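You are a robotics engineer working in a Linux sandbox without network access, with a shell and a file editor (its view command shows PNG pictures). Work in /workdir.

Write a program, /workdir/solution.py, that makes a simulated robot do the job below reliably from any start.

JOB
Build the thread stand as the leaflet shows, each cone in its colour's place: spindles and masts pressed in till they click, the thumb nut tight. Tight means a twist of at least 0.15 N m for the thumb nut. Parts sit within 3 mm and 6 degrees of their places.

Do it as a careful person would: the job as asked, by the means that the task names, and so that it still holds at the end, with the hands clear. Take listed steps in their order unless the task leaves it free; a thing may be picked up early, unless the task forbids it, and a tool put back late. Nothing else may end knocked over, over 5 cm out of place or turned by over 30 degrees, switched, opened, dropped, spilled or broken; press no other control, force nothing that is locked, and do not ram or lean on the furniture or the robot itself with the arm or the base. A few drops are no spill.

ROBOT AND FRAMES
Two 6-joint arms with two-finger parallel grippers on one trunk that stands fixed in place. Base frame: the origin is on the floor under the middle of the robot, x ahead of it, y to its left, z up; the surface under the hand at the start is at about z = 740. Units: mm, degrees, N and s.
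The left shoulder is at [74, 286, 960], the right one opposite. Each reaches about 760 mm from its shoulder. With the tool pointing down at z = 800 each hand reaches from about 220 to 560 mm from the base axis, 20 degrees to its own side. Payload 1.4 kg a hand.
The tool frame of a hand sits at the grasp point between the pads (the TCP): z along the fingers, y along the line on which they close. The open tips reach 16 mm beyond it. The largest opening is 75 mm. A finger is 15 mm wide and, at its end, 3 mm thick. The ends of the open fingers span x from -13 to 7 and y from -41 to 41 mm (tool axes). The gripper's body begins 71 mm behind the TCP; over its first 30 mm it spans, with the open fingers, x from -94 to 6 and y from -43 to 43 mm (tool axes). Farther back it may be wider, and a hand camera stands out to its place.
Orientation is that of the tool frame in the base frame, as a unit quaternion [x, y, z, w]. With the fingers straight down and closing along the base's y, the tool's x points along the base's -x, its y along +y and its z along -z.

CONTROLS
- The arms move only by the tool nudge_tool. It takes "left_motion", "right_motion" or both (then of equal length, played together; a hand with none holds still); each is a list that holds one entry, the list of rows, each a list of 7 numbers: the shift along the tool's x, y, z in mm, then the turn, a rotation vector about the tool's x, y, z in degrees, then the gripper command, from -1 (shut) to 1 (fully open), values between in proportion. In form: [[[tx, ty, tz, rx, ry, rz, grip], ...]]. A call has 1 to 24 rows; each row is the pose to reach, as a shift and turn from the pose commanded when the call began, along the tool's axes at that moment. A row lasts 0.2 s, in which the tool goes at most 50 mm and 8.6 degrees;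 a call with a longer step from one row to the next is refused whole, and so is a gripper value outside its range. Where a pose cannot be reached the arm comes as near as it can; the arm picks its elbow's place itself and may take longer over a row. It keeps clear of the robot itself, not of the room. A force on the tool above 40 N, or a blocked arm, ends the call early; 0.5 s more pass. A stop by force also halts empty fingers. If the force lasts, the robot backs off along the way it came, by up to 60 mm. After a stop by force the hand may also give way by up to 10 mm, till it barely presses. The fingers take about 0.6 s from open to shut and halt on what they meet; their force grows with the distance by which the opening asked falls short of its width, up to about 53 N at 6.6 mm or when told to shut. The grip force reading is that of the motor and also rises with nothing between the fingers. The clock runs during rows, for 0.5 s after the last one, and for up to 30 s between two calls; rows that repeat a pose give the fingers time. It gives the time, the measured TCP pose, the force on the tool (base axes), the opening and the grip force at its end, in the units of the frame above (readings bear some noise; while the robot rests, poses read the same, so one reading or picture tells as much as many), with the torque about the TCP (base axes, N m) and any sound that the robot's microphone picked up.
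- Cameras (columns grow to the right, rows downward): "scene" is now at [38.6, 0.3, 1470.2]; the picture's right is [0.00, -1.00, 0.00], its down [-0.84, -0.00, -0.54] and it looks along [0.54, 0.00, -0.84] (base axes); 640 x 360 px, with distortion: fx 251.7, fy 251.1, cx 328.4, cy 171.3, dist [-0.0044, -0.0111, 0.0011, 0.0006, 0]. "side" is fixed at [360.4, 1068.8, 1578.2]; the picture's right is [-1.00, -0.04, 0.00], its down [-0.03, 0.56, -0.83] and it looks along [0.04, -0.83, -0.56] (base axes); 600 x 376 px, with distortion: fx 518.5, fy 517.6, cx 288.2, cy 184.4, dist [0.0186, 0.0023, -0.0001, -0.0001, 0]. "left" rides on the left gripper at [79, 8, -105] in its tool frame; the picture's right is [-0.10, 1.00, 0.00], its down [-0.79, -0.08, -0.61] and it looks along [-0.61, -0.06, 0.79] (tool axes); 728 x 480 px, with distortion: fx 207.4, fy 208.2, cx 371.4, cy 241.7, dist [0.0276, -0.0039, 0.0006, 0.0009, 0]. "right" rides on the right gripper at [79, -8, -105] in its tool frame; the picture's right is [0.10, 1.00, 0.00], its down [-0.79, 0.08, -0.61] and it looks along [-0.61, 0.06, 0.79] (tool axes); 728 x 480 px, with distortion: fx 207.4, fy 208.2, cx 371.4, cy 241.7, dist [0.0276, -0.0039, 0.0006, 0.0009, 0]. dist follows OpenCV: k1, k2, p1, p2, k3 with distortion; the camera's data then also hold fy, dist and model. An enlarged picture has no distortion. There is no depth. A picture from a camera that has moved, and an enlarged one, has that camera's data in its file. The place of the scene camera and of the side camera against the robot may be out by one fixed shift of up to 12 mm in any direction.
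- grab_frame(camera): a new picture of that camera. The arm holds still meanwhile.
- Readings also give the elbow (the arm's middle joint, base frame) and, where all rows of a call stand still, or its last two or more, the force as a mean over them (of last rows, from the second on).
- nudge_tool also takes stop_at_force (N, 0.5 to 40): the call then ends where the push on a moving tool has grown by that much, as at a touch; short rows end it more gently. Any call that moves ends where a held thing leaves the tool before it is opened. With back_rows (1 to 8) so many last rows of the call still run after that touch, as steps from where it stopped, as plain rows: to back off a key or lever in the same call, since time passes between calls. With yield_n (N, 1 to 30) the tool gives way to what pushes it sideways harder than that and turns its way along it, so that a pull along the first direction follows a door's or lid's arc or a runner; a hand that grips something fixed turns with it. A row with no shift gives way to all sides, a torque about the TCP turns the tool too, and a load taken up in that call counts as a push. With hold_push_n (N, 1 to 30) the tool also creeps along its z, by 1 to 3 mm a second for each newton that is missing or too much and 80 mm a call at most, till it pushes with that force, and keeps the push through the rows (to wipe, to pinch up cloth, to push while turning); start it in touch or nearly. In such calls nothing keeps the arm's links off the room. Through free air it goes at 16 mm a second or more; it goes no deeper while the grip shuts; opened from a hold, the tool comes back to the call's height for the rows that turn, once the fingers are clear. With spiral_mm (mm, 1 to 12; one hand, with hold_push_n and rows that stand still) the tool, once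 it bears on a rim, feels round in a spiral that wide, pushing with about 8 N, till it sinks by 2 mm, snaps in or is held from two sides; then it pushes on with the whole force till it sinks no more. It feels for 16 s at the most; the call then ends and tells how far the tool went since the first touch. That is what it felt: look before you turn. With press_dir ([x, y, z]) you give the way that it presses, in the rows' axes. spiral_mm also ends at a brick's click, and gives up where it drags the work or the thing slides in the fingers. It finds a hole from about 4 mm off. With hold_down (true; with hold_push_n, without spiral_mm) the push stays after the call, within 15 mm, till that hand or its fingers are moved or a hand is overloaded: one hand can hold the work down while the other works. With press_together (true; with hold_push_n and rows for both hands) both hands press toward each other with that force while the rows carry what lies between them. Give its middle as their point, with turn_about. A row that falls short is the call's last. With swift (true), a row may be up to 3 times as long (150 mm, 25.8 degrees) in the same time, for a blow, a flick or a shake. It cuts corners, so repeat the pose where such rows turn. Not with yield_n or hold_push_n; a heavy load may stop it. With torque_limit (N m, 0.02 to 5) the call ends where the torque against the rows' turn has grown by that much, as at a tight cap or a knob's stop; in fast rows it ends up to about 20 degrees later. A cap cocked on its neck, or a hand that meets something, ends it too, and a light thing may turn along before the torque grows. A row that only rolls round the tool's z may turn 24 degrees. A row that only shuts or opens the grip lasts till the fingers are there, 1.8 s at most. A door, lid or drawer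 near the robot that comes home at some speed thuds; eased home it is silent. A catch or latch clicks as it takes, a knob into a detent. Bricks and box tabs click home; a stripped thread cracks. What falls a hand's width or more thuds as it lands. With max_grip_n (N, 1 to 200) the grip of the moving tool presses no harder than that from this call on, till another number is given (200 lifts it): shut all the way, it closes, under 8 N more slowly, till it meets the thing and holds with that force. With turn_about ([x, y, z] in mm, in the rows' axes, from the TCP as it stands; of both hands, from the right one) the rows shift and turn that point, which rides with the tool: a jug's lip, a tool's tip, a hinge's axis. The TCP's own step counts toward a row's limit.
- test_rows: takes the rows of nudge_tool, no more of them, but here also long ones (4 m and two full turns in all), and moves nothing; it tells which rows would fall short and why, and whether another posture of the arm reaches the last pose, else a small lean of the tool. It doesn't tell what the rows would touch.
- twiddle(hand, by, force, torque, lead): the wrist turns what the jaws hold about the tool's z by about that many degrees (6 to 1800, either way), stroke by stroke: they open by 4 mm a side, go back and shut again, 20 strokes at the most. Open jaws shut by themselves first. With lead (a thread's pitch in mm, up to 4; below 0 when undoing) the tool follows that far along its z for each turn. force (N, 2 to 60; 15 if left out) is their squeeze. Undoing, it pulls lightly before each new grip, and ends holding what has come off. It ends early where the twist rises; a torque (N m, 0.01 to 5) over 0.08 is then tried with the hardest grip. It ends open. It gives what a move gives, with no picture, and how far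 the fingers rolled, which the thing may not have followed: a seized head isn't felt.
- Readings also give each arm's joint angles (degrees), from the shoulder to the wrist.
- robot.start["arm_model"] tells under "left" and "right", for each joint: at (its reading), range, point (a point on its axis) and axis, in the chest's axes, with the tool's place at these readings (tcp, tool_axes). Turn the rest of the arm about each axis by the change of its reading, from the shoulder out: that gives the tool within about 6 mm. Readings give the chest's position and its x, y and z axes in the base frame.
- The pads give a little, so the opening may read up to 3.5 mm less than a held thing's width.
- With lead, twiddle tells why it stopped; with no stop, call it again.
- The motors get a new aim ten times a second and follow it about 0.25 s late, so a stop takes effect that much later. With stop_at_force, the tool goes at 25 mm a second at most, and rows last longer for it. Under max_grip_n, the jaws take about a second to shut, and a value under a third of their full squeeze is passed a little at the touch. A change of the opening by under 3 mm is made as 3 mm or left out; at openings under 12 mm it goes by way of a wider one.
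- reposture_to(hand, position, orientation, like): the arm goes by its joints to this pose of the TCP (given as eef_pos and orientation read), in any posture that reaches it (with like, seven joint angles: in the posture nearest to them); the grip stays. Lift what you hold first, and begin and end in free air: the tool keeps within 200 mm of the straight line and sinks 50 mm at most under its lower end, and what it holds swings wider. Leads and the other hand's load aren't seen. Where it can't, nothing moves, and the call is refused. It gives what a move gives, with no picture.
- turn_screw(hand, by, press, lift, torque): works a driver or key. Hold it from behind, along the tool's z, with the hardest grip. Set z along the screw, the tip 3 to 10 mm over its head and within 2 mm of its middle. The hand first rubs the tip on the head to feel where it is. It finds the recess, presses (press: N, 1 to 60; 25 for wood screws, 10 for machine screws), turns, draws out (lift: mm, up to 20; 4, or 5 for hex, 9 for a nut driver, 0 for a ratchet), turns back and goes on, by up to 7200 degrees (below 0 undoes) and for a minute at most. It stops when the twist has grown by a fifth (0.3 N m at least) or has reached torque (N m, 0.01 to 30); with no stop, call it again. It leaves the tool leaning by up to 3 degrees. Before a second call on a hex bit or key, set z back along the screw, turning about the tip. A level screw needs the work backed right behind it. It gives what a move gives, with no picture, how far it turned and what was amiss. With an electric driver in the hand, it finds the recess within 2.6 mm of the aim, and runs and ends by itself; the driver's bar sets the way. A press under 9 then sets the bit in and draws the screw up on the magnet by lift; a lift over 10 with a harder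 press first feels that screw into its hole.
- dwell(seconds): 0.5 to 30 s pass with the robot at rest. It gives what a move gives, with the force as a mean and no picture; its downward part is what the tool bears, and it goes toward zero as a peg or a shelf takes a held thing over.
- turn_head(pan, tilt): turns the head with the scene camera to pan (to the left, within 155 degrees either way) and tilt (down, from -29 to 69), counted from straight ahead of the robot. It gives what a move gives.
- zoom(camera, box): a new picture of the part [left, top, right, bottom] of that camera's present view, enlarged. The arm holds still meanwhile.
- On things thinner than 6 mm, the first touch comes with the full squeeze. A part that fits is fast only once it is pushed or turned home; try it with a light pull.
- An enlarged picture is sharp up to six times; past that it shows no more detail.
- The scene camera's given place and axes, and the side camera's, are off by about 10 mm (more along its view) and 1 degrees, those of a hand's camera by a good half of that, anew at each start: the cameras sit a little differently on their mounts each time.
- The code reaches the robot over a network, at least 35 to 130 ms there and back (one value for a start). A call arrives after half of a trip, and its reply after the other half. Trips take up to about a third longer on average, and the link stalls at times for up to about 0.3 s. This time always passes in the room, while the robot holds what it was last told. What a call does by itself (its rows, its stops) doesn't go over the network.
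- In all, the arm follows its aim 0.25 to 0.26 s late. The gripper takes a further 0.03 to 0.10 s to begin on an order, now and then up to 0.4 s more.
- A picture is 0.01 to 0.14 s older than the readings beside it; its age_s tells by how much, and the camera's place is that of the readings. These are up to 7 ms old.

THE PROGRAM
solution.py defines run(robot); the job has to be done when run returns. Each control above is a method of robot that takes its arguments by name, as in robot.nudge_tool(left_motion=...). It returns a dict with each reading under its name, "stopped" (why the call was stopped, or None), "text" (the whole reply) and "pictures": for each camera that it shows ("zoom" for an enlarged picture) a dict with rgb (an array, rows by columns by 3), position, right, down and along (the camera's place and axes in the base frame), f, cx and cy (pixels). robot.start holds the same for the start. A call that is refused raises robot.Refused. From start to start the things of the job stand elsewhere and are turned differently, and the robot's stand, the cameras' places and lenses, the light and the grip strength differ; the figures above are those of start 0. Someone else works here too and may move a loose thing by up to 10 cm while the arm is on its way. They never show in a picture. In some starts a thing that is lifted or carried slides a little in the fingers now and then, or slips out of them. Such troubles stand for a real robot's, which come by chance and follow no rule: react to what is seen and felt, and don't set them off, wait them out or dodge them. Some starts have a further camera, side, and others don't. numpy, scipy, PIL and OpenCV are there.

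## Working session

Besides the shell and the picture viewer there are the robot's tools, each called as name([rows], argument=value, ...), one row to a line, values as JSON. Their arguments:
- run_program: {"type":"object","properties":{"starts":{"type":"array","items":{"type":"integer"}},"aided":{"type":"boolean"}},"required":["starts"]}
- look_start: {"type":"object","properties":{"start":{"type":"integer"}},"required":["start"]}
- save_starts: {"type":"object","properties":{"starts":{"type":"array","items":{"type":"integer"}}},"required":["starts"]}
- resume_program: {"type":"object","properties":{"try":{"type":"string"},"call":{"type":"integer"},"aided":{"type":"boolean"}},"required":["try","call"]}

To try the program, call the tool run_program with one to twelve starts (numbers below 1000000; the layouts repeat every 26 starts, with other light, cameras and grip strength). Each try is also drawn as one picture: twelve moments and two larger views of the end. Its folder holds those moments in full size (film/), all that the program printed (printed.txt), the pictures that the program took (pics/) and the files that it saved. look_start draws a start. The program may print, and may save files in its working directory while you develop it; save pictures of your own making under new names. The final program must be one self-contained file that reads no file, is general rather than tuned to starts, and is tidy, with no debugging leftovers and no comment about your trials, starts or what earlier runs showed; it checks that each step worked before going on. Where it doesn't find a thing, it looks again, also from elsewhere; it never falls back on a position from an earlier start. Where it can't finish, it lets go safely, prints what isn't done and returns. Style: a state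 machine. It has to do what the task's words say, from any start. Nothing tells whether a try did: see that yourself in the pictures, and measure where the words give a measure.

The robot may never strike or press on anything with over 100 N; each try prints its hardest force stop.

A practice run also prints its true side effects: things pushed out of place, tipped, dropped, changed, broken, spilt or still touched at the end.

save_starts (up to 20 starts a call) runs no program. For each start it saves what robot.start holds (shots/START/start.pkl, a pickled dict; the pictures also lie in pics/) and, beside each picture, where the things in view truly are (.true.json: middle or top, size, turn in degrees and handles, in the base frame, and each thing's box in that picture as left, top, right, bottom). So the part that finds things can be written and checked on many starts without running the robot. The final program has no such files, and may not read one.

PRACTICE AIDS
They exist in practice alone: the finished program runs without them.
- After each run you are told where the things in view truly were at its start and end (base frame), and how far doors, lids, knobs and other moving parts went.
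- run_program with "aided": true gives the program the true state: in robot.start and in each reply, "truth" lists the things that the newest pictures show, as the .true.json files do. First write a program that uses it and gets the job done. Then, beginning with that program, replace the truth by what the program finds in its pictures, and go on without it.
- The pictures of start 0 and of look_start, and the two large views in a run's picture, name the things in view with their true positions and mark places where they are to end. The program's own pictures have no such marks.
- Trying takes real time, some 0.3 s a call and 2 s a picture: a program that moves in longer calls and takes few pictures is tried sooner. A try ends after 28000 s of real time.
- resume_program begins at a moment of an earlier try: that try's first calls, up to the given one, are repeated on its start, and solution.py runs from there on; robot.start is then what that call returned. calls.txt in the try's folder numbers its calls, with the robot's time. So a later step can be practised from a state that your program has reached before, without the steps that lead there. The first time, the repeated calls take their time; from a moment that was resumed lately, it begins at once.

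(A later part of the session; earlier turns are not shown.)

```bash
cd /workdir && cat src/30_vision.py src/40_kinematics.py
```

```text
# ---------------------------------------------------------------- seeing

PIXEL_ORIGIN = -0.5
EDGE_CONTRAST = 0.03
EDGE_NOISE = 2.0


def camera_pose(picture):
    u, _, vt = np.linalg.svd(np.array([picture['right'], picture['down'], picture['along']], float).T)
    return frame(u @ vt, picture['position'])


class View:
    """A picture, and the camera (a Body) that took it."""

    def __init__(self, picture, eye):
        self.eye = eye
        self.rgb = np.asarray(picture['rgb'])
        self.size = np.array(self.rgb.shape[1::-1])
        self.f = np.array([picture['f'], picture.get('fy', picture['f'])], float)
        self.c = np.array([picture['cx'], picture['cy']], float) + PIXEL_ORIGIN
        self.dist = np.array(picture.get('dist', np.zeros(5)), float)

    def tone(self):
        return cv2.GaussianBlur(np.log(self.rgb.astype(np.float32) + 25), (0, 0), 0.8)

    def project(self, points):
        """Pixels and depths of world points."""
        c = (np.asarray(points, float) - self.eye.at) @ self.eye.pose[:3, :3]
        xy = np.clip(c[..., :2] / np.maximum(c[..., 2:], 1.0), -2.6, 2.6)
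        if self.dist.any():
            k1, k2, p1, p2, k3 = self.dist
            x, y = xy[..., 0], xy[..., 1]
            r = np.minimum(x * x + y * y, 5.0)
            s = 1 + r * (k1 + r * (k2 + r * k3))
            xy = np.stack([x * s + 2 * p1 * x * y + p2 * (r + 2 * x * x),
                           y * s + 2 * p2 * x * y + p1 * (r + 2 * y * y)], -1)
        return xy * self.f + self.c, c[..., 2]

    def covers(self, points, border=3):
        uv, depth = self.project(points)
        return (depth > 15) & (uv > border).all(-1) & (uv < self.size - 1 - border).all(-1)

    def faces(self, body):
        """Whether some of the body may be in the picture."""
        uv, depth = self.project(body.middle)
        reach = body.shape.ball[1]
        outside = norm(uv - np.clip(uv, 0, self.size))
        return depth > -reach and (depth < 2 * reach or outside < 2 * reach * self.f[0] / depth)

    def on_level(self, uv, z):
        """Where the rays of these pixels meet the height z."""
        K = np.array([[self.f[0], 0, self.c[0]], [0, self.f[1], self.c[1]], [0, 0, 1]])
        xy = cv2.undistortPoints(np.asarray(uv, float).reshape(-1, 1, 2), K, self.dist)[:, 0]
        rays = np.c_[xy, np.ones(len(xy))] @ self.eye.pose[:3, :3].T
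        points = self.eye.at + rays * ((z - self.eye.at[2]) / np.minimum(rays[:, 2:], -1e-3))
        return points.reshape(np.shape(uv)[:-1] + (3,))

    def sample(self, image, uv):
        uv = np.asarray(uv, np.float32)
        return cv2.remap(image, uv[..., 0], uv[..., 1], cv2.INTER_LINEAR, borderMode=cv2.BORDER_REPLICATE)


def hidden(eye, points, bodies, margin):
    """Which points one of the bodies hides from an eye at this place."""
    covered = np.zeros(len(points), bool)
    rays = unit(points - eye)
    for body in bodies:
        way = body.middle - eye
        along = rays @ way
        near = (way @ way - np.maximum(along, 0) ** 2 < (body.shape.ball[1] + abs(margin)) ** 2) & ~covered
        if near.any():
            back = inv(body.pose)
            covered[near] = body.shape.hides(apply(back, eye), apply(back, points[near]), margin)
    return covered


class Trace:
    """The visible edge points of one body in one view, and the picture's contrast across them."""

    def __init__(self, view, body, others, spacing=5.0):
        self.view, self.body = view, body
        eye = apply(inv(body.pose), view.eye.at)
        local, steps, facing = body.shape.outline(eye)
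        points = apply(body.pose, local)
        index = np.flatnonzero(facing & view.covers(points))
        uv = view.project(points[index])[0]
        along = view.project(apply(body.pose, local[index] + steps[index]))[0] - uv
        run = np.floor(np.cumsum(norm(along, axis=1)) / spacing)
        keep = np.flatnonzero(np.diff(run, prepend=-1) > 0)
        keep = keep[~body.shape.hides(eye, local[index[keep]], -0.35)]
        keep = keep[~hidden(view.eye.at, points[index[keep]], [b for b in others if b is not body], -0.35)]
        self.index = index[keep]
        self.points, self.uv, self.along = points[self.index], uv[keep], unit(along[keep])
        self.across = self.along @ np.array([[0.0, 1], [-1, 0]])
        self.rate = np.stack([((view.project(self.points + d * 0.2)[0] - self.uv) * self.across).sum(1) / 0.2
                              for d in np.eye(3)], 1)

    def jacobian(self, mover):
        """Pixels across the edge for each millimetre and degree that the mover goes."""
        sign = int(self.body.rides(mover)) - int(self.view.eye.rides(mover))
        return sign * np.c_[self.rate, np.cross(self.points - mover.at, self.rate) * np.pi / 180]

    def contrast(self, reach):
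        """For each point, the step in tone at each pixel from -reach to reach across the edge."""
        offsets = np.arange(-reach - 1, reach + 2)
        grid = self.uv[:, None] + offsets[None, :, None] * self.across[:, None]
        lanes = [self.view.sample(self.view.tone, grid + k * self.along[:, None]) for k in (-2, 0, 2)]
        mean = sum(lanes) / 3
        across = norm(mean[:, 2:] - mean[:, :-2], axis=2) / 2
        along = norm(lanes[2] - lanes[0], axis=2)[:, 1:-1] / 4
        return np.maximum(across - along, 0)

    def ridges(self, reach):
        """Strength (0 to 1) of the edges found across each point, and their exact offsets."""
        g = self.contrast(reach + 1)
        before, here, after = g[:, :-2], g[:, 1:-1], g[:, 2:]
        peak = (here >= before) & (here > after)
        fine = 0.5 * (after - before) / np.maximum(2 * here - before - after, 1e-6)
        strength = here ** 2 / (here ** 2 + EDGE_CONTRAST ** 2)
        return np.where(peak, strength, 0), np.arange(-reach, reach + 1) + np.where(peak, fine, 0)

    def support(self, slack=1.5):
        """For each point, how clearly the picture has an edge there."""
        if not len(self.uv):
            return np.zeros(0)
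        strength, offsets = self.ridges(int(slack + 1))
        return (strength * (np.abs(offsets) <= slack)).max(1)


class Fit:
    """Moves bodies and cameras, as far as their covariances allow, till edges and pictures agree."""

    def __init__(self, pairs, free, scenery=None):
        self.pairs = pairs
        self.movers = list(free)
        self.offset = np.zeros(6 * len(self.movers))
        self.prior = block_diag(*free.values())
        self.cov = self.prior
        eyes = dict.fromkeys(view.eye for view, _ in pairs)
        self.scenery = {eye: scenery(eye) if scenery else [] for eye in eyes}

    def traces(self, spacing=5.0):
        traces = [Trace(view, body, self.scenery[view.eye], spacing) for view, body in self.pairs if view.faces(body)]
        return [t for t in traces if len(t.uv)]

    def jacobian(self, trace):
        return np.hstack([trace.jacobian(m) for m in self.movers])

    def move(self, step):
        self.offset = self.offset + step
        for k, mover in enumerate(self.movers):
            mover.pose = moved(mover.pose, step[6 * k:6 * k + 6])

    def search(self, movers=9, draws=1500):
        """Tries many poses of the first movers round the present ones and takes the best."""
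        traces = self.traces(9.0)
        if not traces:
            return self
        root = np.linalg.cholesky(self.prior)[:, :6 * movers]
        J = np.vstack([self.jacobian(t) for t in traces]) @ root
        doubt = norm(J, axis=1)
        reach = int(np.clip(3 * np.percentile(doubt, 90), 4, 90))
        ridges = np.vstack([t.ridges(reach)[0] for t in traces]).astype(np.float32)
        keep = np.flatnonzero(doubt < reach / 1.5)
        keep = keep[::len(keep) // 400 + 1]
        J, ridges, doubt = J[keep].astype(np.float32), ridges[keep], np.median(doubt)
        rows = np.arange(len(J)) * ridges.shape[1] + reach
        dice = np.random.default_rng(1)
        elite, width = np.zeros((1, J.shape[1]), np.float32), 1.3
        while True:
            blur = max(1.0, 0.3 * width * doubt)
            near = np.exp(-0.5 * (np.subtract.outer(*[np.arange(2 * reach + 1)] * 2) / blur) ** 2)
            field = np.minimum(ridges @ near.astype(np.float32), 1).ravel()
            noise = dice.standard_normal((draws, J.shape[1]), np.float32) * width
            tried = np.vstack([elite, elite[dice.integers(len(elite), size=draws)] + noise])
            cells = np.clip(np.rint(tried @ J.T), -reach, reach).astype(np.int32) + rows
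            score = field[cells].mean(1) - 0.002 * (tried ** 2).sum(1)
            elite = tried[np.argsort(-score)[:25]]
            width *= 0.55
            if width * doubt < 0.7:
                break
        self.move(root @ elite[0])
        return self

    def refine(self, gates=(4.0, 2.5, 1.5, 1.0)):
        information = inv(self.prior)
        for gate in gates:
            traces = self.traces()
            if not traces:
                break
            J = np.vstack([self.jacobian(t) for t in traces])
            found = [t.ridges(int(2 * gate + 2)) for t in traces]
            strength, offsets = (np.vstack(x) for x in zip(*found))
            rows, away, step = np.arange(len(J)), self.offset, np.zeros(len(self.prior))
            for _ in range(4):
                weight = strength * np.exp(-0.5 * ((offsets - (J @ step)[:, None]) / gate) ** 2)
                best = weight.argmax(1)
                w = weight[rows, best] / EDGE_NOISE ** 2
                self.cov = inv(information + J.T @ (J * w[:, None]))
                step = self.cov @ (J.T @ (w * offsets[rows, best]) - information @ away)
            self.move(step)
        return self

    def support(self, body=None):
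        """The share of a body's visible edges that the pictures confirm, and how many were tested."""
        found = [t.support() for t in self.traces() if body in (None, t.body)]
        found = np.concatenate(found or [np.zeros(0)])
        return (float(found.mean()) if len(found) else 0.0), len(found)

    def outcome(self, mover):
        """How far the mover has gone, and the covariance of its pose now."""
        k = 6 * self.movers.index(mover)
        return self.offset[k:k + 6], self.cov[k:k + 6, k:k + 6]
# ---------------------------------------------------------------- the arm's geometry

ROOT = np.array([60.0, 300.0, 960.0])
SHOULDER, UPPER_ARM, FOREARM, WRIST = 20.0, 264.0, np.array([245.0, 0, 60.0]), 74.0
TOOL = np.array([44.0, 0, 166.3])
STRAIGHT_ELBOW = np.degrees(np.arctan2(FOREARM[2], FOREARM[0]))
LOWEST = np.array([-100.0, -60, STRAIGHT_ELBOW + 8, -86, 8, -116])
HIGHEST = np.array([100.0, 110, 165, 86, 172, 116])
STIFFNESS = np.array([80.0, 80, 80, 12, 10, 10]) * np.pi / 180
FRICTION_LAG = np.array([0.12, 0.35, 0.15, 0.25, 0.15, 0.15])


def skeleton(side, q):
    """The tool's pose, and a point and the axis of each joint, for joint angles q."""
    q = np.asarray(q, float)
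    R1 = about(2, -side * q[..., 0])
    R2 = R1 @ about(1, q[..., 1])
    R3 = R2 @ about(1, q[..., 2] - 90)
    R4 = R3 @ about(1, q[..., 3] - 90)
    R5 = R4 @ about(0, side * (q[..., 4] - 90))
    R6 = R5 @ about(2, side * q[..., 5]) * (-1, 1, -1)
    root = np.broadcast_to(ROOT * (1, side, 1), R1.shape[:-1])
    shoulder = root + R1[..., 0] * SHOULDER
    elbow = shoulder + R2[..., 2] * UPPER_ARM
    knuckle = elbow + R3 @ FOREARM
    wrist = knuckle - R4[..., 2] * WRIST
    points = np.stack([root, shoulder, elbow, knuckle, wrist, wrist], -2)
    axes = np.stack([-side * R1[..., 2], *[R1[..., 1]] * 3, side * R4[..., 0], side * R5[..., 2]], -2)
    return frame(R6, wrist + R6 @ TOOL), points, axes


def forward(side, q):
    return skeleton(side, q)[0]


def inverse(side, pose):
    """Joint angles for tool poses; not a number where a pose is out of reach."""
    R = pose[..., :3, :3]
    wrist = pose[..., :3, 3] - R @ TOOL - ROOT * (1, side, 1)
    azimuth = bearing(wrist)
    R = about(2, -azimuth) @ R
    q5 = side * np.degrees(np.arcsin(np.clip(R[..., 1, 2], -1, 1)))
    lean = np.arctan2(-R[..., 0, 2], -R[..., 2, 2])
    out = norm(wrist[..., :2], axis=-1) - SHOULDER + WRIST * np.sin(lean)
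    up = wrist[..., 2] + WRIST * np.cos(lean)
    fore = norm(FOREARM)
    cosine = (out ** 2 + up ** 2 - UPPER_ARM ** 2 - fore ** 2) / (2 * UPPER_ARM * fore)
    bend = np.arccos(np.where(np.abs(cosine) <= 1, cosine, np.nan))
    q2 = np.degrees(np.arctan2(out, up) - np.arctan2(fore * np.sin(bend), UPPER_ARM + fore * np.cos(bend)))
    q3 = np.degrees(bend) + STRAIGHT_ELBOW
    q4 = np.degrees(lean) + 180 - q2 - q3
    R = about(0, -side * q5) @ about(1, -np.degrees(lean)) @ R
    q6 = side * bearing(-R[..., 0])
    return np.stack([-side * azimuth, q2, q3, q4, q5 + 90, q6], -1)


def slack(q):
    """Degrees left to the nearest joint limit; below zero where q is not feasible."""
    return np.nan_to_num(np.minimum(q - LOWEST, HIGHEST - q).min(-1), nan=-99.0)


def jacobian(side, q, point):
    """Millimetres (of the point) and degrees in world axes for each degree of each joint."""
    _, points, axes = skeleton(side, q)
    return np.vstack([np.cross(axes, point - points).T * np.pi / 180, axes.T])


class Calibration:
    """Learns from the hand camera's pictures where it truly is for given joint readings."""

    STAND, ZERO, GAIN, SAG, LOCAL, MOUNT = (slice(k, k + 6) for k in range(0, 36, 6))
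    PRIOR = np.array([4, 4, 3, 0.4, 0.9, 0.2, 0.6, 1.5, 1.5, 3, 3, 3, 0.15, 0.25, 0.2, 0.2, 0.35, 0.1,
                      0.01, 0.1, 0.1, 0.3, 0.1, 0.05, 0.06, 0.08, 0.08, 0.12, 0.12, 0.12, 4, 4, 4, 0.45, 0.45, 0.45])
    NOISE = spread(0.05, 0.01)
    MEMORY = 60.0

    def __init__(self, side, mount, q):
        self.side = side
        self.nominal = mount
        self.values = np.zeros(len(self.PRIOR))
        self.cov = np.diag(self.PRIOR ** 2)
        self.last = q

    def stand(self, values):
        root = frame(p=ROOT * (1, self.side, 1))
        return moved(root, values[self.STAND]) @ inv(root)

    def mount(self, values=None):
        return moved(self.nominal, (self.values if values is None else values)[self.MOUNT])

    def error(self, q, values):
        """True less read joint angles."""
        tool, points, axes = skeleton(self.side, q)
        lever = apply(tool, (-40, 0, -110))[..., None, :] - points
        weight = (np.cross(lever, (0, 0, -0.011)) * axes).sum(-1)
        return (values[self.ZERO] + values[self.LOCAL] + values[self.SAG] * weight
                + values[self.GAIN] * np.radians(q - np.array([0, 30, 80, 40, 90, 0])))

    def tool(self, q, values=None):
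        values = self.values if values is None else values
        return self.stand(values) @ forward(self.side, q + self.error(q, values))

    def camera(self, q, values=None):
        return self.tool(q, values) @ self.mount(values)

    def solve(self, pose):
        """The joint readings at which the tool truly has this pose."""
        true = inverse(self.side, inv(self.stand(self.values)) @ pose)
        q = true - self.error(true - self.values[self.ZERO], self.values)
        return np.where(slack(true)[..., None] > -2, q, np.nan)

    def slope(self, q):
        nudges = self.values + np.eye(len(self.values)) * 0.05
        return change(self.camera(q), np.array([self.camera(q, v) for v in nudges])).T / 0.05

    def expect(self, q):
        """How the camera's pose depends on the values; what was learnt locally fades with the way gone since."""
        keep = np.ones(len(self.values))
        keep[self.LOCAL] = np.exp(-(norm(q - self.last) + 1) / self.MEMORY)
        self.values = self.values * keep
        self.cov = self.cov * np.outer(keep, keep) + np.diag(self.PRIOR ** 2 * (1 - keep ** 2))
        self.last = q
        return self.slope(q)

    def doubt(self, H):
        return H @ self.cov @ H.T + self.NOISE

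    def learn(self, H, step, posterior):
        prior = self.doubt(H)
        gain = self.cov @ H.T @ inv(prior)
        self.values = self.values + gain @ step
        self.cov = self.cov - gain @ (prior - posterior) @ gain.T
```

```bash
cd /workdir && cat src/45_robot.py src/50_world.py
```

```text
# ---------------------------------------------------------------- the robot

OPEN = 75.0


def finger_balls():
    """Centres and radii of balls that fill a finger whose inner face is y = 0."""
    balls = []
    for z, back, thick in ((14.4, -6, 2.4), (10, -9, 3), (5, -13.5, 4), (0, -18, 5), (-6, -23.5, 6), (-13, -30, 7),
                           (-21, -37, 10), (-30, -45, 14), (-41, -56, 19), (-56, -70, 24)):
        r = thick / 2
        count = int(np.ceil((6.3 - back - thick) / max(thick, 5))) + 1
        balls += [(x, r, z, r) for x in np.linspace(back + r, 6.3 - r, count)]
    return np.array(balls)


def palm_balls():
    x, y, z = grid(np.linspace(-89, 1, 8), np.linspace(-38, 38, 7), (-72, -84, -96))
    shell = (z == -72) | (x == 1) | (np.abs(y) == 38)
    motor = [(-44, 0, z, 34) for z in (-120, -150, -180)]
    stick = [(x, 0, -112, 8) for x in (15, 30, 45, 60)]
    return np.vstack([np.c_[x, y, z, np.full(len(x), 6.0)][shell], motor, stick])


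FINGER_BALLS, PALM_BALLS = finger_balls(), palm_balls()


class Link:
    """Passes calls to the robot and its readings on to the arms."""

    def __init__(self, robot):
        self.robot = robot
        self.reading = robot.start
        self.heard = []
        self.arms = [Arm(self, 'left', 1), Arm(self, 'right', -1)]

    def call(self, control, **arguments):
        try:
            reply = getattr(self.robot, control)(**arguments)
        except self.robot.Refused as refusal:
            raise Setback(f'{control} was refused: {refusal}') from None
        dev_call(self, control, arguments, reply)  #DEV
        self.heard += [line for line in reply['text'].splitlines() if line.startswith('heard')]
        if 'left_eef_pos' in reply:
            self.reading = reply
            for arm in self.arms:
                arm.update()
        return reply


class Camera:
    def __init__(self, link, name, eye):
        self.link, self.name, self.eye = link, name, eye
        self.field = View(link.reading['pictures'][name], eye)

    def whole(self):
        return View(self.link.call('grab_frame', camera=self.name)['pictures'][self.name], self.eye)

    def closeup(self, points, border=0.0):
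        """An enlarged picture of these points and so many millimetres round them."""
        uv, depth = self.field.project(points)
        size = self.field.size
        border = border * self.field.f[0] / max(depth.min(), 50)
        low, high = np.clip(uv.min(0) - border, 0, size), np.clip(uv.max(0) + border, 0, size)
        half = size / 2 * np.clip(((high - low) / size).max(), 1 / 6, 1)
        if half[0] > 0.42 * size[0]:
            return self.whole()
        middle = np.clip((low + high) / 2, half, size - half)
        box = [float(v) for v in (*(middle - half), *(middle + half))]
        return View(self.link.call('zoom', camera=self.name, box=box)['pictures']['zoom'], self.eye)


class Arm:
    """One arm: its readings, its true pose as far as known, and its motions."""

    def __init__(self, link, name, side):
        self.link, self.name, self.side = link, name, side
        self.q = self.joints()
        mount = inv(self.read_pose()) @ camera_pose(link.reading['pictures'][name])
        self.model = Calibration(side, mount, self.q)
        self.order = self.q.copy()
        self.adrift = True
        self.droop = np.zeros(6)
        self.rubbing = np.zeros(6)
        self.grip = 1.0
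        self.load = None
        self.eye = Body('lens', np.eye(4))
        self.tool = Body('palm', np.eye(4), self.eye)
        self.fingers = [Body(kind, np.eye(4), self.tool) for kind in ('finger', 'thumb')]
        self.camera = Camera(link, name, self.eye)
        self.update()

    def read(self, what):
        return np.array(self.link.reading[f'{self.name}_{what}'], float)

    def read_pose(self):
        return frame(Rotation.from_quat(self.read('orientation')).as_matrix(), self.read('eef_pos'))

    def joints(self):
        """The joint angles, made finer by the other readings."""
        q = self.read('joint angles')[[0, 1, 3, 4, 5, 6]]
        tool, points, _ = skeleton(self.side, q)
        elbow = jacobian(self.side, q, points[2])[:3] * (1, 1, 0, 0, 0, 0)
        J = np.vstack([np.eye(6), jacobian(self.side, q, tool[:3, 3]), elbow])
        misfit = np.r_[np.zeros(6), change(tool, self.read_pose()), self.read('elbow') - points[2]]
        noise = np.repeat([0.03, 0.1, 0.05, 0.1], [6, 3, 3, 3])
        return q + np.linalg.lstsq(J / noise[:, None], misfit / noise, rcond=None)[0]

    def update(self):
        self.q = self.joints()
        self.gap = float(self.read('finger_gap'))
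        self.eye.pose = self.model.camera(self.q)
        self.tool.local = inv(self.model.mount())
        for finger, side in zip(self.fingers, (1, -1)):
            finger.local = shift(y=side * self.gap / 2)

    def torques(self):
        """The joints' torques against the outside, in N m."""
        J = jacobian(self.side, self.q, self.read('eef_pos'))
        return -(J[:3].T @ self.read('ft_force') * 0.18 / np.pi + J[3:].T @ self.read('torque'))

    @property
    def bodies(self):
        return [self.eye, self.tool, *self.fingers]

    def limbs(self):
        """The arm's links as bodies."""
        points = skeleton(self.side, self.q)[1]
        cube = np.array(list(itertools.product((-38, 38), repeat=3)))
        return [Body('limb', np.eye(4), shape=Shape().solid(np.vstack([a + cube, b + cube])))
                for a, b in zip(points[1:4], points[2:5])]

    def hand_balls(self, gap):
        """Balls (centre and radius, tool axes) that fill the hand at this opening."""
        finger = FINGER_BALLS + (0, gap / 2, 0, 0)
        lens = np.r_[apply(self.model.mount(), (0, 0, -8)), 19]
        return np.vstack([finger, finger * (1, -1, 1, 1), PALM_BALLS, lens])

    def balls(self, q, gap, carried=None):
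        """World balls of arm, hand and load (points in tool axes) for each of the postures q."""
        hand = self.hand_balls(gap)
        if carried is not None:
            hand = np.vstack([hand, np.c_[carried, np.zeros(len(carried))]])
        joints = skeleton(self.side, q)[1]
        limb = [joints[:, k] + (joints[:, k + 1] - joints[:, k]) * t
                for k, count in ((2, 6), (3, 2)) for t in np.linspace(0, 1, count)]
        centres = np.concatenate([apply(self.model.tool(q), hand[:, :3]), np.stack(limb, 1)], 1)
        return centres, np.r_[hand[:, 3], np.full(len(limb), 42.0)]

    def play(self, orders, **options):
        """Sends joint orders, one for each row; steps too long for a row are divided."""
        orders = np.vstack([self.order, orders])
        tools = forward(self.side, orders)
        steps = change(tools[:-1], tools[1:])
        parts = np.maximum(norm(steps[:, :3], axis=1) / 42, norm(steps[:, 3:], axis=1) / 7.8).astype(int) + 1
        orders = np.vstack([np.linspace(a, b, n + 1)[1:] for a, b, n in zip(orders, orders[1:], parts)])
        for first in range(0, len(orders), 24):
            rows = orders[first:first + 24]
            steps = inv(forward(self.side, self.order)) @ forward(self.side, rows)
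            steps = np.c_[steps[:, :3, 3], rotvec(steps[:, :3, :3]), np.full(len(rows), self.grip)]
            reply = self.link.call('nudge_tool', **{f'{self.name}_motion': [steps.tolist()]}, **options)
            self.order = rows[-1].copy()
            if reply['stopped'] or 'out of reach' in reply['text']:
                self.order = self.q + self.droop
                self.adrift = True
                raise Setback(f'the {self.name} arm was stopped: {reply["stopped"] or "out of reach"}')

    def anchor(self):
        """In free air, makes sure that the robot's commanded pose is the one that the rows count from."""
        self.order = np.clip(self.q, LOWEST, HIGHEST)
        pose = forward(self.side, self.order)
        self.link.call('reposture_to', hand=self.name, position=pose[:3, 3].tolist(),
                       orientation=Rotation.from_matrix(pose[:3, :3]).as_quat().tolist(),
                       like=np.insert(self.order, 2, 0).tolist())
        self.droop = np.zeros(6)
        self.adrift = False

    def paced(self, waypoints, pace):
        """Postures along the waypoints, a row apart at this pace (mm a row), with a gentle start and end."""
        dense = [waypoints[:1]]
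        for a, b in zip(waypoints, waypoints[1:]):
            dense.append(np.linspace(a, b, int(np.abs(b - a).max()) + 2)[1:])
        dense = np.vstack(dense)
        tools = forward(self.side, dense)
        step = change(tools[:-1], tools[1:])
        effort = np.max([norm(step[:, :3], axis=1), 5.2 * norm(step[:, 3:], axis=1),
                         4.5 * np.abs(np.diff(dense, axis=0)).max(1)], axis=0)
        way = np.r_[0, np.cumsum(effort + 1e-9)] / pace
        count = int(way[-1]) + 3
        stride = np.minimum(1, np.minimum(np.arange(1, count + 1), np.arange(count, 0, -1)) / 2)
        marks = np.cumsum(stride) / stride.sum() * way[-1]
        return np.stack([np.interp(marks, way, column) for column in dense.T], 1)

    def drive(self, path, strain=0.0):
        """Goes through these postures, a row each, making up for the joints' droop and friction."""
        if slack(path).min() < -3:
            raise Setback(f'the {self.name} arm cannot reach')
        lags = []
        for step in np.diff(np.vstack([self.q, path]), axis=0):
            self.rubbing = np.clip(self.rubbing + step / 0.15, -1, 1)
            lags.append(FRICTION_LAG * self.rubbing)
        orders = path + self.droop + np.array(lags) + strain
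        self.play(np.vstack([orders, orders[-1:]]))

    def follow(self, waypoints, pace=38.0, free=True):
        """Goes along the waypoints; in free air, what it falls short by is learnt as droop."""
        start = self.q
        self.drive(self.paced(np.vstack([start, waypoints]), pace))
        if free:
            trust = np.clip(0.4 + np.abs(waypoints[-1] - start).max() / 40, 0, 0.8)
            J = jacobian(self.side, self.q, self.tool.at) * np.repeat([1, 3], 3)[:, None]
            short = np.linalg.solve(J.T @ J + 0.4 * np.eye(6), J.T @ J @ (waypoints[-1] - self.q))
            self.droop = self.droop + trust * short
            self.droop /= max(1.0, np.abs(self.droop).max() / 1.5)

    def line(self, pose, start=None):
        """Postures that take the tool straight to this pose."""
        start = self.tool.pose if start is None else start
        d = change(start, pose)
        return self.model.solve(between(start, pose, int(max(norm(d[:3]) / 8, norm(d[3:]) / 3)) + 1))

    def glide(self, pose, pace=12.0, free=True):
        path = self.line(pose)
        if slack(path).min() < -3:
            raise Setback(f'the {self.name} arm cannot reach')
        self.follow(path, pace, free)

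    def miss(self, pose, point):
        """How far a point that rides with the tool is from where this tool pose would put it."""
        return apply(pose @ inv(self.tool.pose), point) - point

    def settle(self, pose, point=None, within=1.0, tries=4):
        """Corrects the tool's pose till the point, as it rides with the tool, is near enough to its place."""
        local = np.zeros(3) if point is None else apply(inv(self.tool.pose), point)
        for _ in range(tries):
            if norm(self.miss(pose, apply(self.tool.pose, local)) * (1, 1, 0.6)) < within:
                return True
            self.glide(pose)
        return norm(self.miss(pose, apply(self.tool.pose, local)) * (1, 1, 0.6)) < within

    def open(self, width=OPEN):
        self.grip = float(np.clip(2 * width / OPEN - 1, -1, 1))
        self.play(np.array([self.order] * 2))

    def shut(self, force):
        self.grip = -1.0
        self.play(np.array([self.order] * 3), max_grip_n=force)

    def strain(self, q, force, point, torque=(0, 0, 0)):
        """How far the orders must lie beyond posture q for the joints' springs to put this load on the work."""
        J = jacobian(self.side, q, point)
        return (np.asarray(force, float) @ J[:3] * 0.18 / np.pi + np.asarray(torque, float) @ J[3:]) / STIFFNESS

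    def lean(self, q, force, point, torque=(0, 0, 0)):
        """From posture q, loads the work with a force (N, at the point) and a torque (N m)."""
        orders = self.paced(np.array([self.order, q + self.droop + self.strain(q, force, point, torque)]), 10.0)
        self.play(np.vstack([orders, orders[-1:]]))
# ---------------------------------------------------------------- the scene as far as it is known

BASE_PLAY = spread((1.0, 1.0, 0.02), (0.01, 0.01, 0.4))
PART_PLAY = spread((1.0, 1.0, 0.5), (0.7, 0.7, 1.0))


class World:
    def __init__(self, link):
        self.link = link
        self.arms = link.arms
        self.room = [Body('table', shift(z=TABLE_TOP)), Body('trunk', np.eye(4))]
        self.mat = self.base = None
        self.fixtures = []
        self.parts = []
        self.clutter = []
        self.dice = np.random.default_rng(0)

    def other(self, arm):
        return self.arms[arm is self.arms[0]]

    def things(self):
        return [b for b in (self.mat, self.base, *self.fixtures, *self.parts, *self.clutter) if b]

    def scenery(self, eye):
        """What may hide something from this eye."""
        bodies = self.things()
        for arm in self.arms:
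            bodies += [b for b in arm.bodies if b is not eye]
            if arm.eye is not eye:
                bodies += arm.limbs()
        return bodies

    def obstacles(self, arm, but=()):
        other = self.other(arm)
        bodies = [*self.room, *self.things(), *other.bodies, *other.limbs()]
        return [b for b in bodies if b not in but and not b.rides(arm.eye)]

    def fitted(self):
        return [p for p in self.parts if p.parent is self.base]

    def fit(self, views, bodies, free):
        pairs = [(v, b) for v in views for b in bodies]
        return Fit(pairs, free, self.scenery)

    def locate(self, views, play=BASE_PLAY):
        """Finds the hand cameras that took these views, and the base, by the landmarks in them."""
        arms = [a for a in self.arms if any(v.eye is a.eye for v in views)]
        slopes = [a.model.expect(a.q) for a in arms]
        for arm in arms:
            arm.update()
        free = {a.eye: a.model.doubt(H) for a, H in zip(arms, slopes)}
        loose = {p: p.local for p in self.fitted() if not KINDS[p.kind].snaps and any(v.faces(p) for v in views)}
        fit = self.fit(views, [self.mat, self.base, *self.fixtures, *self.fitted()],
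                       {**free, self.base: play, **dict.fromkeys(loose, PART_PLAY)})
        fit.search(movers=len(free) + 1).refine()
        support, count = fit.support()
        dev_fit('locate', fit)  #DEV
        good = support > 0.45 and count > 20
        if good:
            for arm, H in zip(arms, slopes):
                arm.model.learn(H, *fit.outcome(arm.eye))
        else:
            fit.move(-fit.offset)
        for part, local in loose.items():
            part.local = local
        for arm in arms:
            arm.update()
        return good

    def gauge(self, views, part, doubt, least=0.5):
        """Corrects a part's pose by these views; tells whether they show it."""
        before, found = part.local, []
        for phase in (0, 11, 22, -11) if part.kind == 'holder' else (0,):
            part.local = before @ spin(phase)
            fit = self.fit(views, [part], {part: doubt}).search().refine()
            support, count = fit.support()
            found.append((support * (count >= 12), part.local))
        support, pose = max(found, key=lambda entry: entry[0])
        part.local = pose  #DEV
        dev_fit(part.kind, fit)  #DEV
        part.local = pose if support >= least else before
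        return support >= least

    def find_fingers(self, arm):
        """Finds the hand camera's place on the hand by the open fingers."""
        tips = apply(arm.tool.pose, [(x, y, z) for y in (-42, 42) for x, z in ((6, 16), (-30, -15), (6, -30))])
        view = arm.camera.closeup(tips, 12)
        H = np.eye(len(arm.model.values))[Calibration.MOUNT]
        view.eye = Body('lens', arm.model.mount())
        fingers = [Body(f.kind, f.local) for f in arm.fingers]
        fit = Fit([(view, f) for f in fingers], {view.eye: arm.model.doubt(H)}).search().refine()
        dev_fit('fingers', fit)  #DEV
        if fit.support()[0] < 0.5:
            return False
        arm.model.learn(H, *fit.outcome(view.eye))
        arm.update()
        return True

    def room_at(self, arm, q, gap=None, carried=None, but=()):
        """The arm's clearance in each of the postures q."""
        if carried is None and arm.load:
            carried = apply(inv(arm.tool.pose) @ arm.load.pose, arm.load.shape.beads)
        return clearance(*arm.balls(np.atleast_2d(q), arm.gap if gap is None else gap, carried),
                         self.obstacles(arm, but))

    def route(self, arm, goal, margin=14.0):
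        """Waypoints that lead to the goal posture clear of everything, or None."""
        ends = np.array([arm.q, goal])
        spare = np.minimum(self.room_at(arm, ends) - 1.5, margin)

        def passable(a, b):
            path = np.linspace(a, b, int(np.abs(b - a).max() / 1.5) + 2)
            near = norm(path[:, None] - ends, axis=2)
            return (self.room_at(arm, path) > np.minimum((spare + 0.6 * near).min(1), margin)).all()

        if passable(*ends):
            return ends[1:]
        share = np.clip(self.dice.uniform(-0.5, 1.5, (90, 1)), 0, 1)
        detour = self.dice.uniform((-12, -50, -25, -25, -20, -20), (12, 0, 40, 25, 20, 20), (90, 6))
        vias = ends[0] + share * (ends[1] - ends[0]) + detour * self.dice.uniform(0.15, 1, (90, 1))
        vias = vias[slack(vias) > 2]
        nodes = np.vstack([ends, vias[self.room_at(arm, vias) > margin + 5]])
        cost = norm((nodes[:, None] - nodes) * (1, 1, 1, 0.6, 0.5, 0.3), axis=2) + 10
        cost[0, 1] = cost[1, 0] = np.inf
        proven = set()
        for _ in range(150):
            length, before = dijkstra(cost, indices=1, return_predecessors=True)
            if not np.isfinite(length[0]):
                break
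            chain = [0]
            while chain[-1] != 1:
                chain.append(before[chain[-1]])
            for leg in zip(chain, chain[1:]):
                if leg not in proven and not passable(*nodes[list(leg)]):
                    cost[leg] = cost[leg[::-1]] = np.inf
                    break
                proven.add(leg)
            else:
                return nodes[chain[1:]]
        return None

    def travel(self, arm, goal):
        waypoints = self.route(arm, goal) if slack(goal) > -3 else None
        if waypoints is None:
            raise Setback(f'no free way for the {arm.name} arm')
        arm.follow(waypoints, 26.0 if arm.load else 38.0)
        if arm.adrift:
            arm.anchor()
            arm.follow([goal])

    def make_way(self, arm, tools):
        """Parks the other arm if it is too near to these tool poses."""
        other = self.other(arm)
        q = arm.model.solve(np.array(tools))
        if slack(q).min() < -3:
            raise Setback(f'the {arm.name} arm cannot reach')
        if clearance(*arm.balls(q, OPEN), [*other.bodies, *other.limbs()]).min() < 25 or self.route(arm, q[0]) is None:
            self.park(other)

    def park(self, arm):
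        self.travel(arm, inverse(arm.side, frame(aimed(40 * arm.side, 65), (270, 500 * arm.side, 1030))))

    def lookouts(self, arm, points, across=None, count=2500):
        """Postures from which the arm's camera sees the points, the best first; if asked, from across a direction."""
        centre, draw = points.mean(0), self.dice.uniform
        towards = bearing(centre - ROOT * (1, arm.side, 1)) + draw(-85, 85, count)
        dip, distance = draw(5, 55, count), draw(140, 300, count)
        R = aimed(towards + draw(-35, 35, count), draw(15, 85, count), draw(-45, 45, count) * draw(0, 2, count))
        eyes = centre - aimed(towards, dip)[:, :, 2] * distance[:, None]
        q = np.vstack([arm.q, arm.model.solve(frame(R, eyes - R @ arm.model.mount()[:3, 3]))])
        q = q[(slack(q) > 4) | (np.arange(len(q)) == 0)]
        cameras = arm.model.camera(q)
        local = apply(inv(cameras), points)
        framed = (np.abs(local[..., :2]) < local[..., 2:] * (1.3, 0.9)).all((1, 2))
        sight = centre - cameras[:, :3, 3]
        cost = norm(sight, axis=1) / 150 + np.sqrt(norm(q - arm.q, axis=1)) / 12 + angle(sight, cameras[:, :3, 2]) / 60
        if across is not None:
            cost += 4 * (unit(sight) @ unit(across)) ** 2 + 2 * unit(sight)[:, 2] ** 2
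        others = [b for b in self.scenery(arm.eye) if not b.rides(arm.eye)]
        own = [b for b in self.scenery(arm.eye) if b.rides(arm.eye)]
        for k in np.flatnonzero(framed)[np.argsort(cost[framed])][:250]:
            back = arm.eye.pose @ inv(cameras[k])
            lost = hidden(cameras[k, :3, 3], points, others, -0.3) | hidden(arm.eye.at, apply(back, points), own, 4)
            if lost.mean() < 0.26 and self.room_at(arm, q[k])[0] > 24:
                yield q[k]

    def watch(self, arm, points, across=None):
        """Takes the arm to a lookout on the points; tells whether there is one."""
        for q in itertools.islice(self.lookouts(arm, points, across), 3):
            if np.array_equal(q, arm.q):
                return True
            if self.route(arm, q) is not None:
                self.travel(arm, q)
                return True
        return False
```

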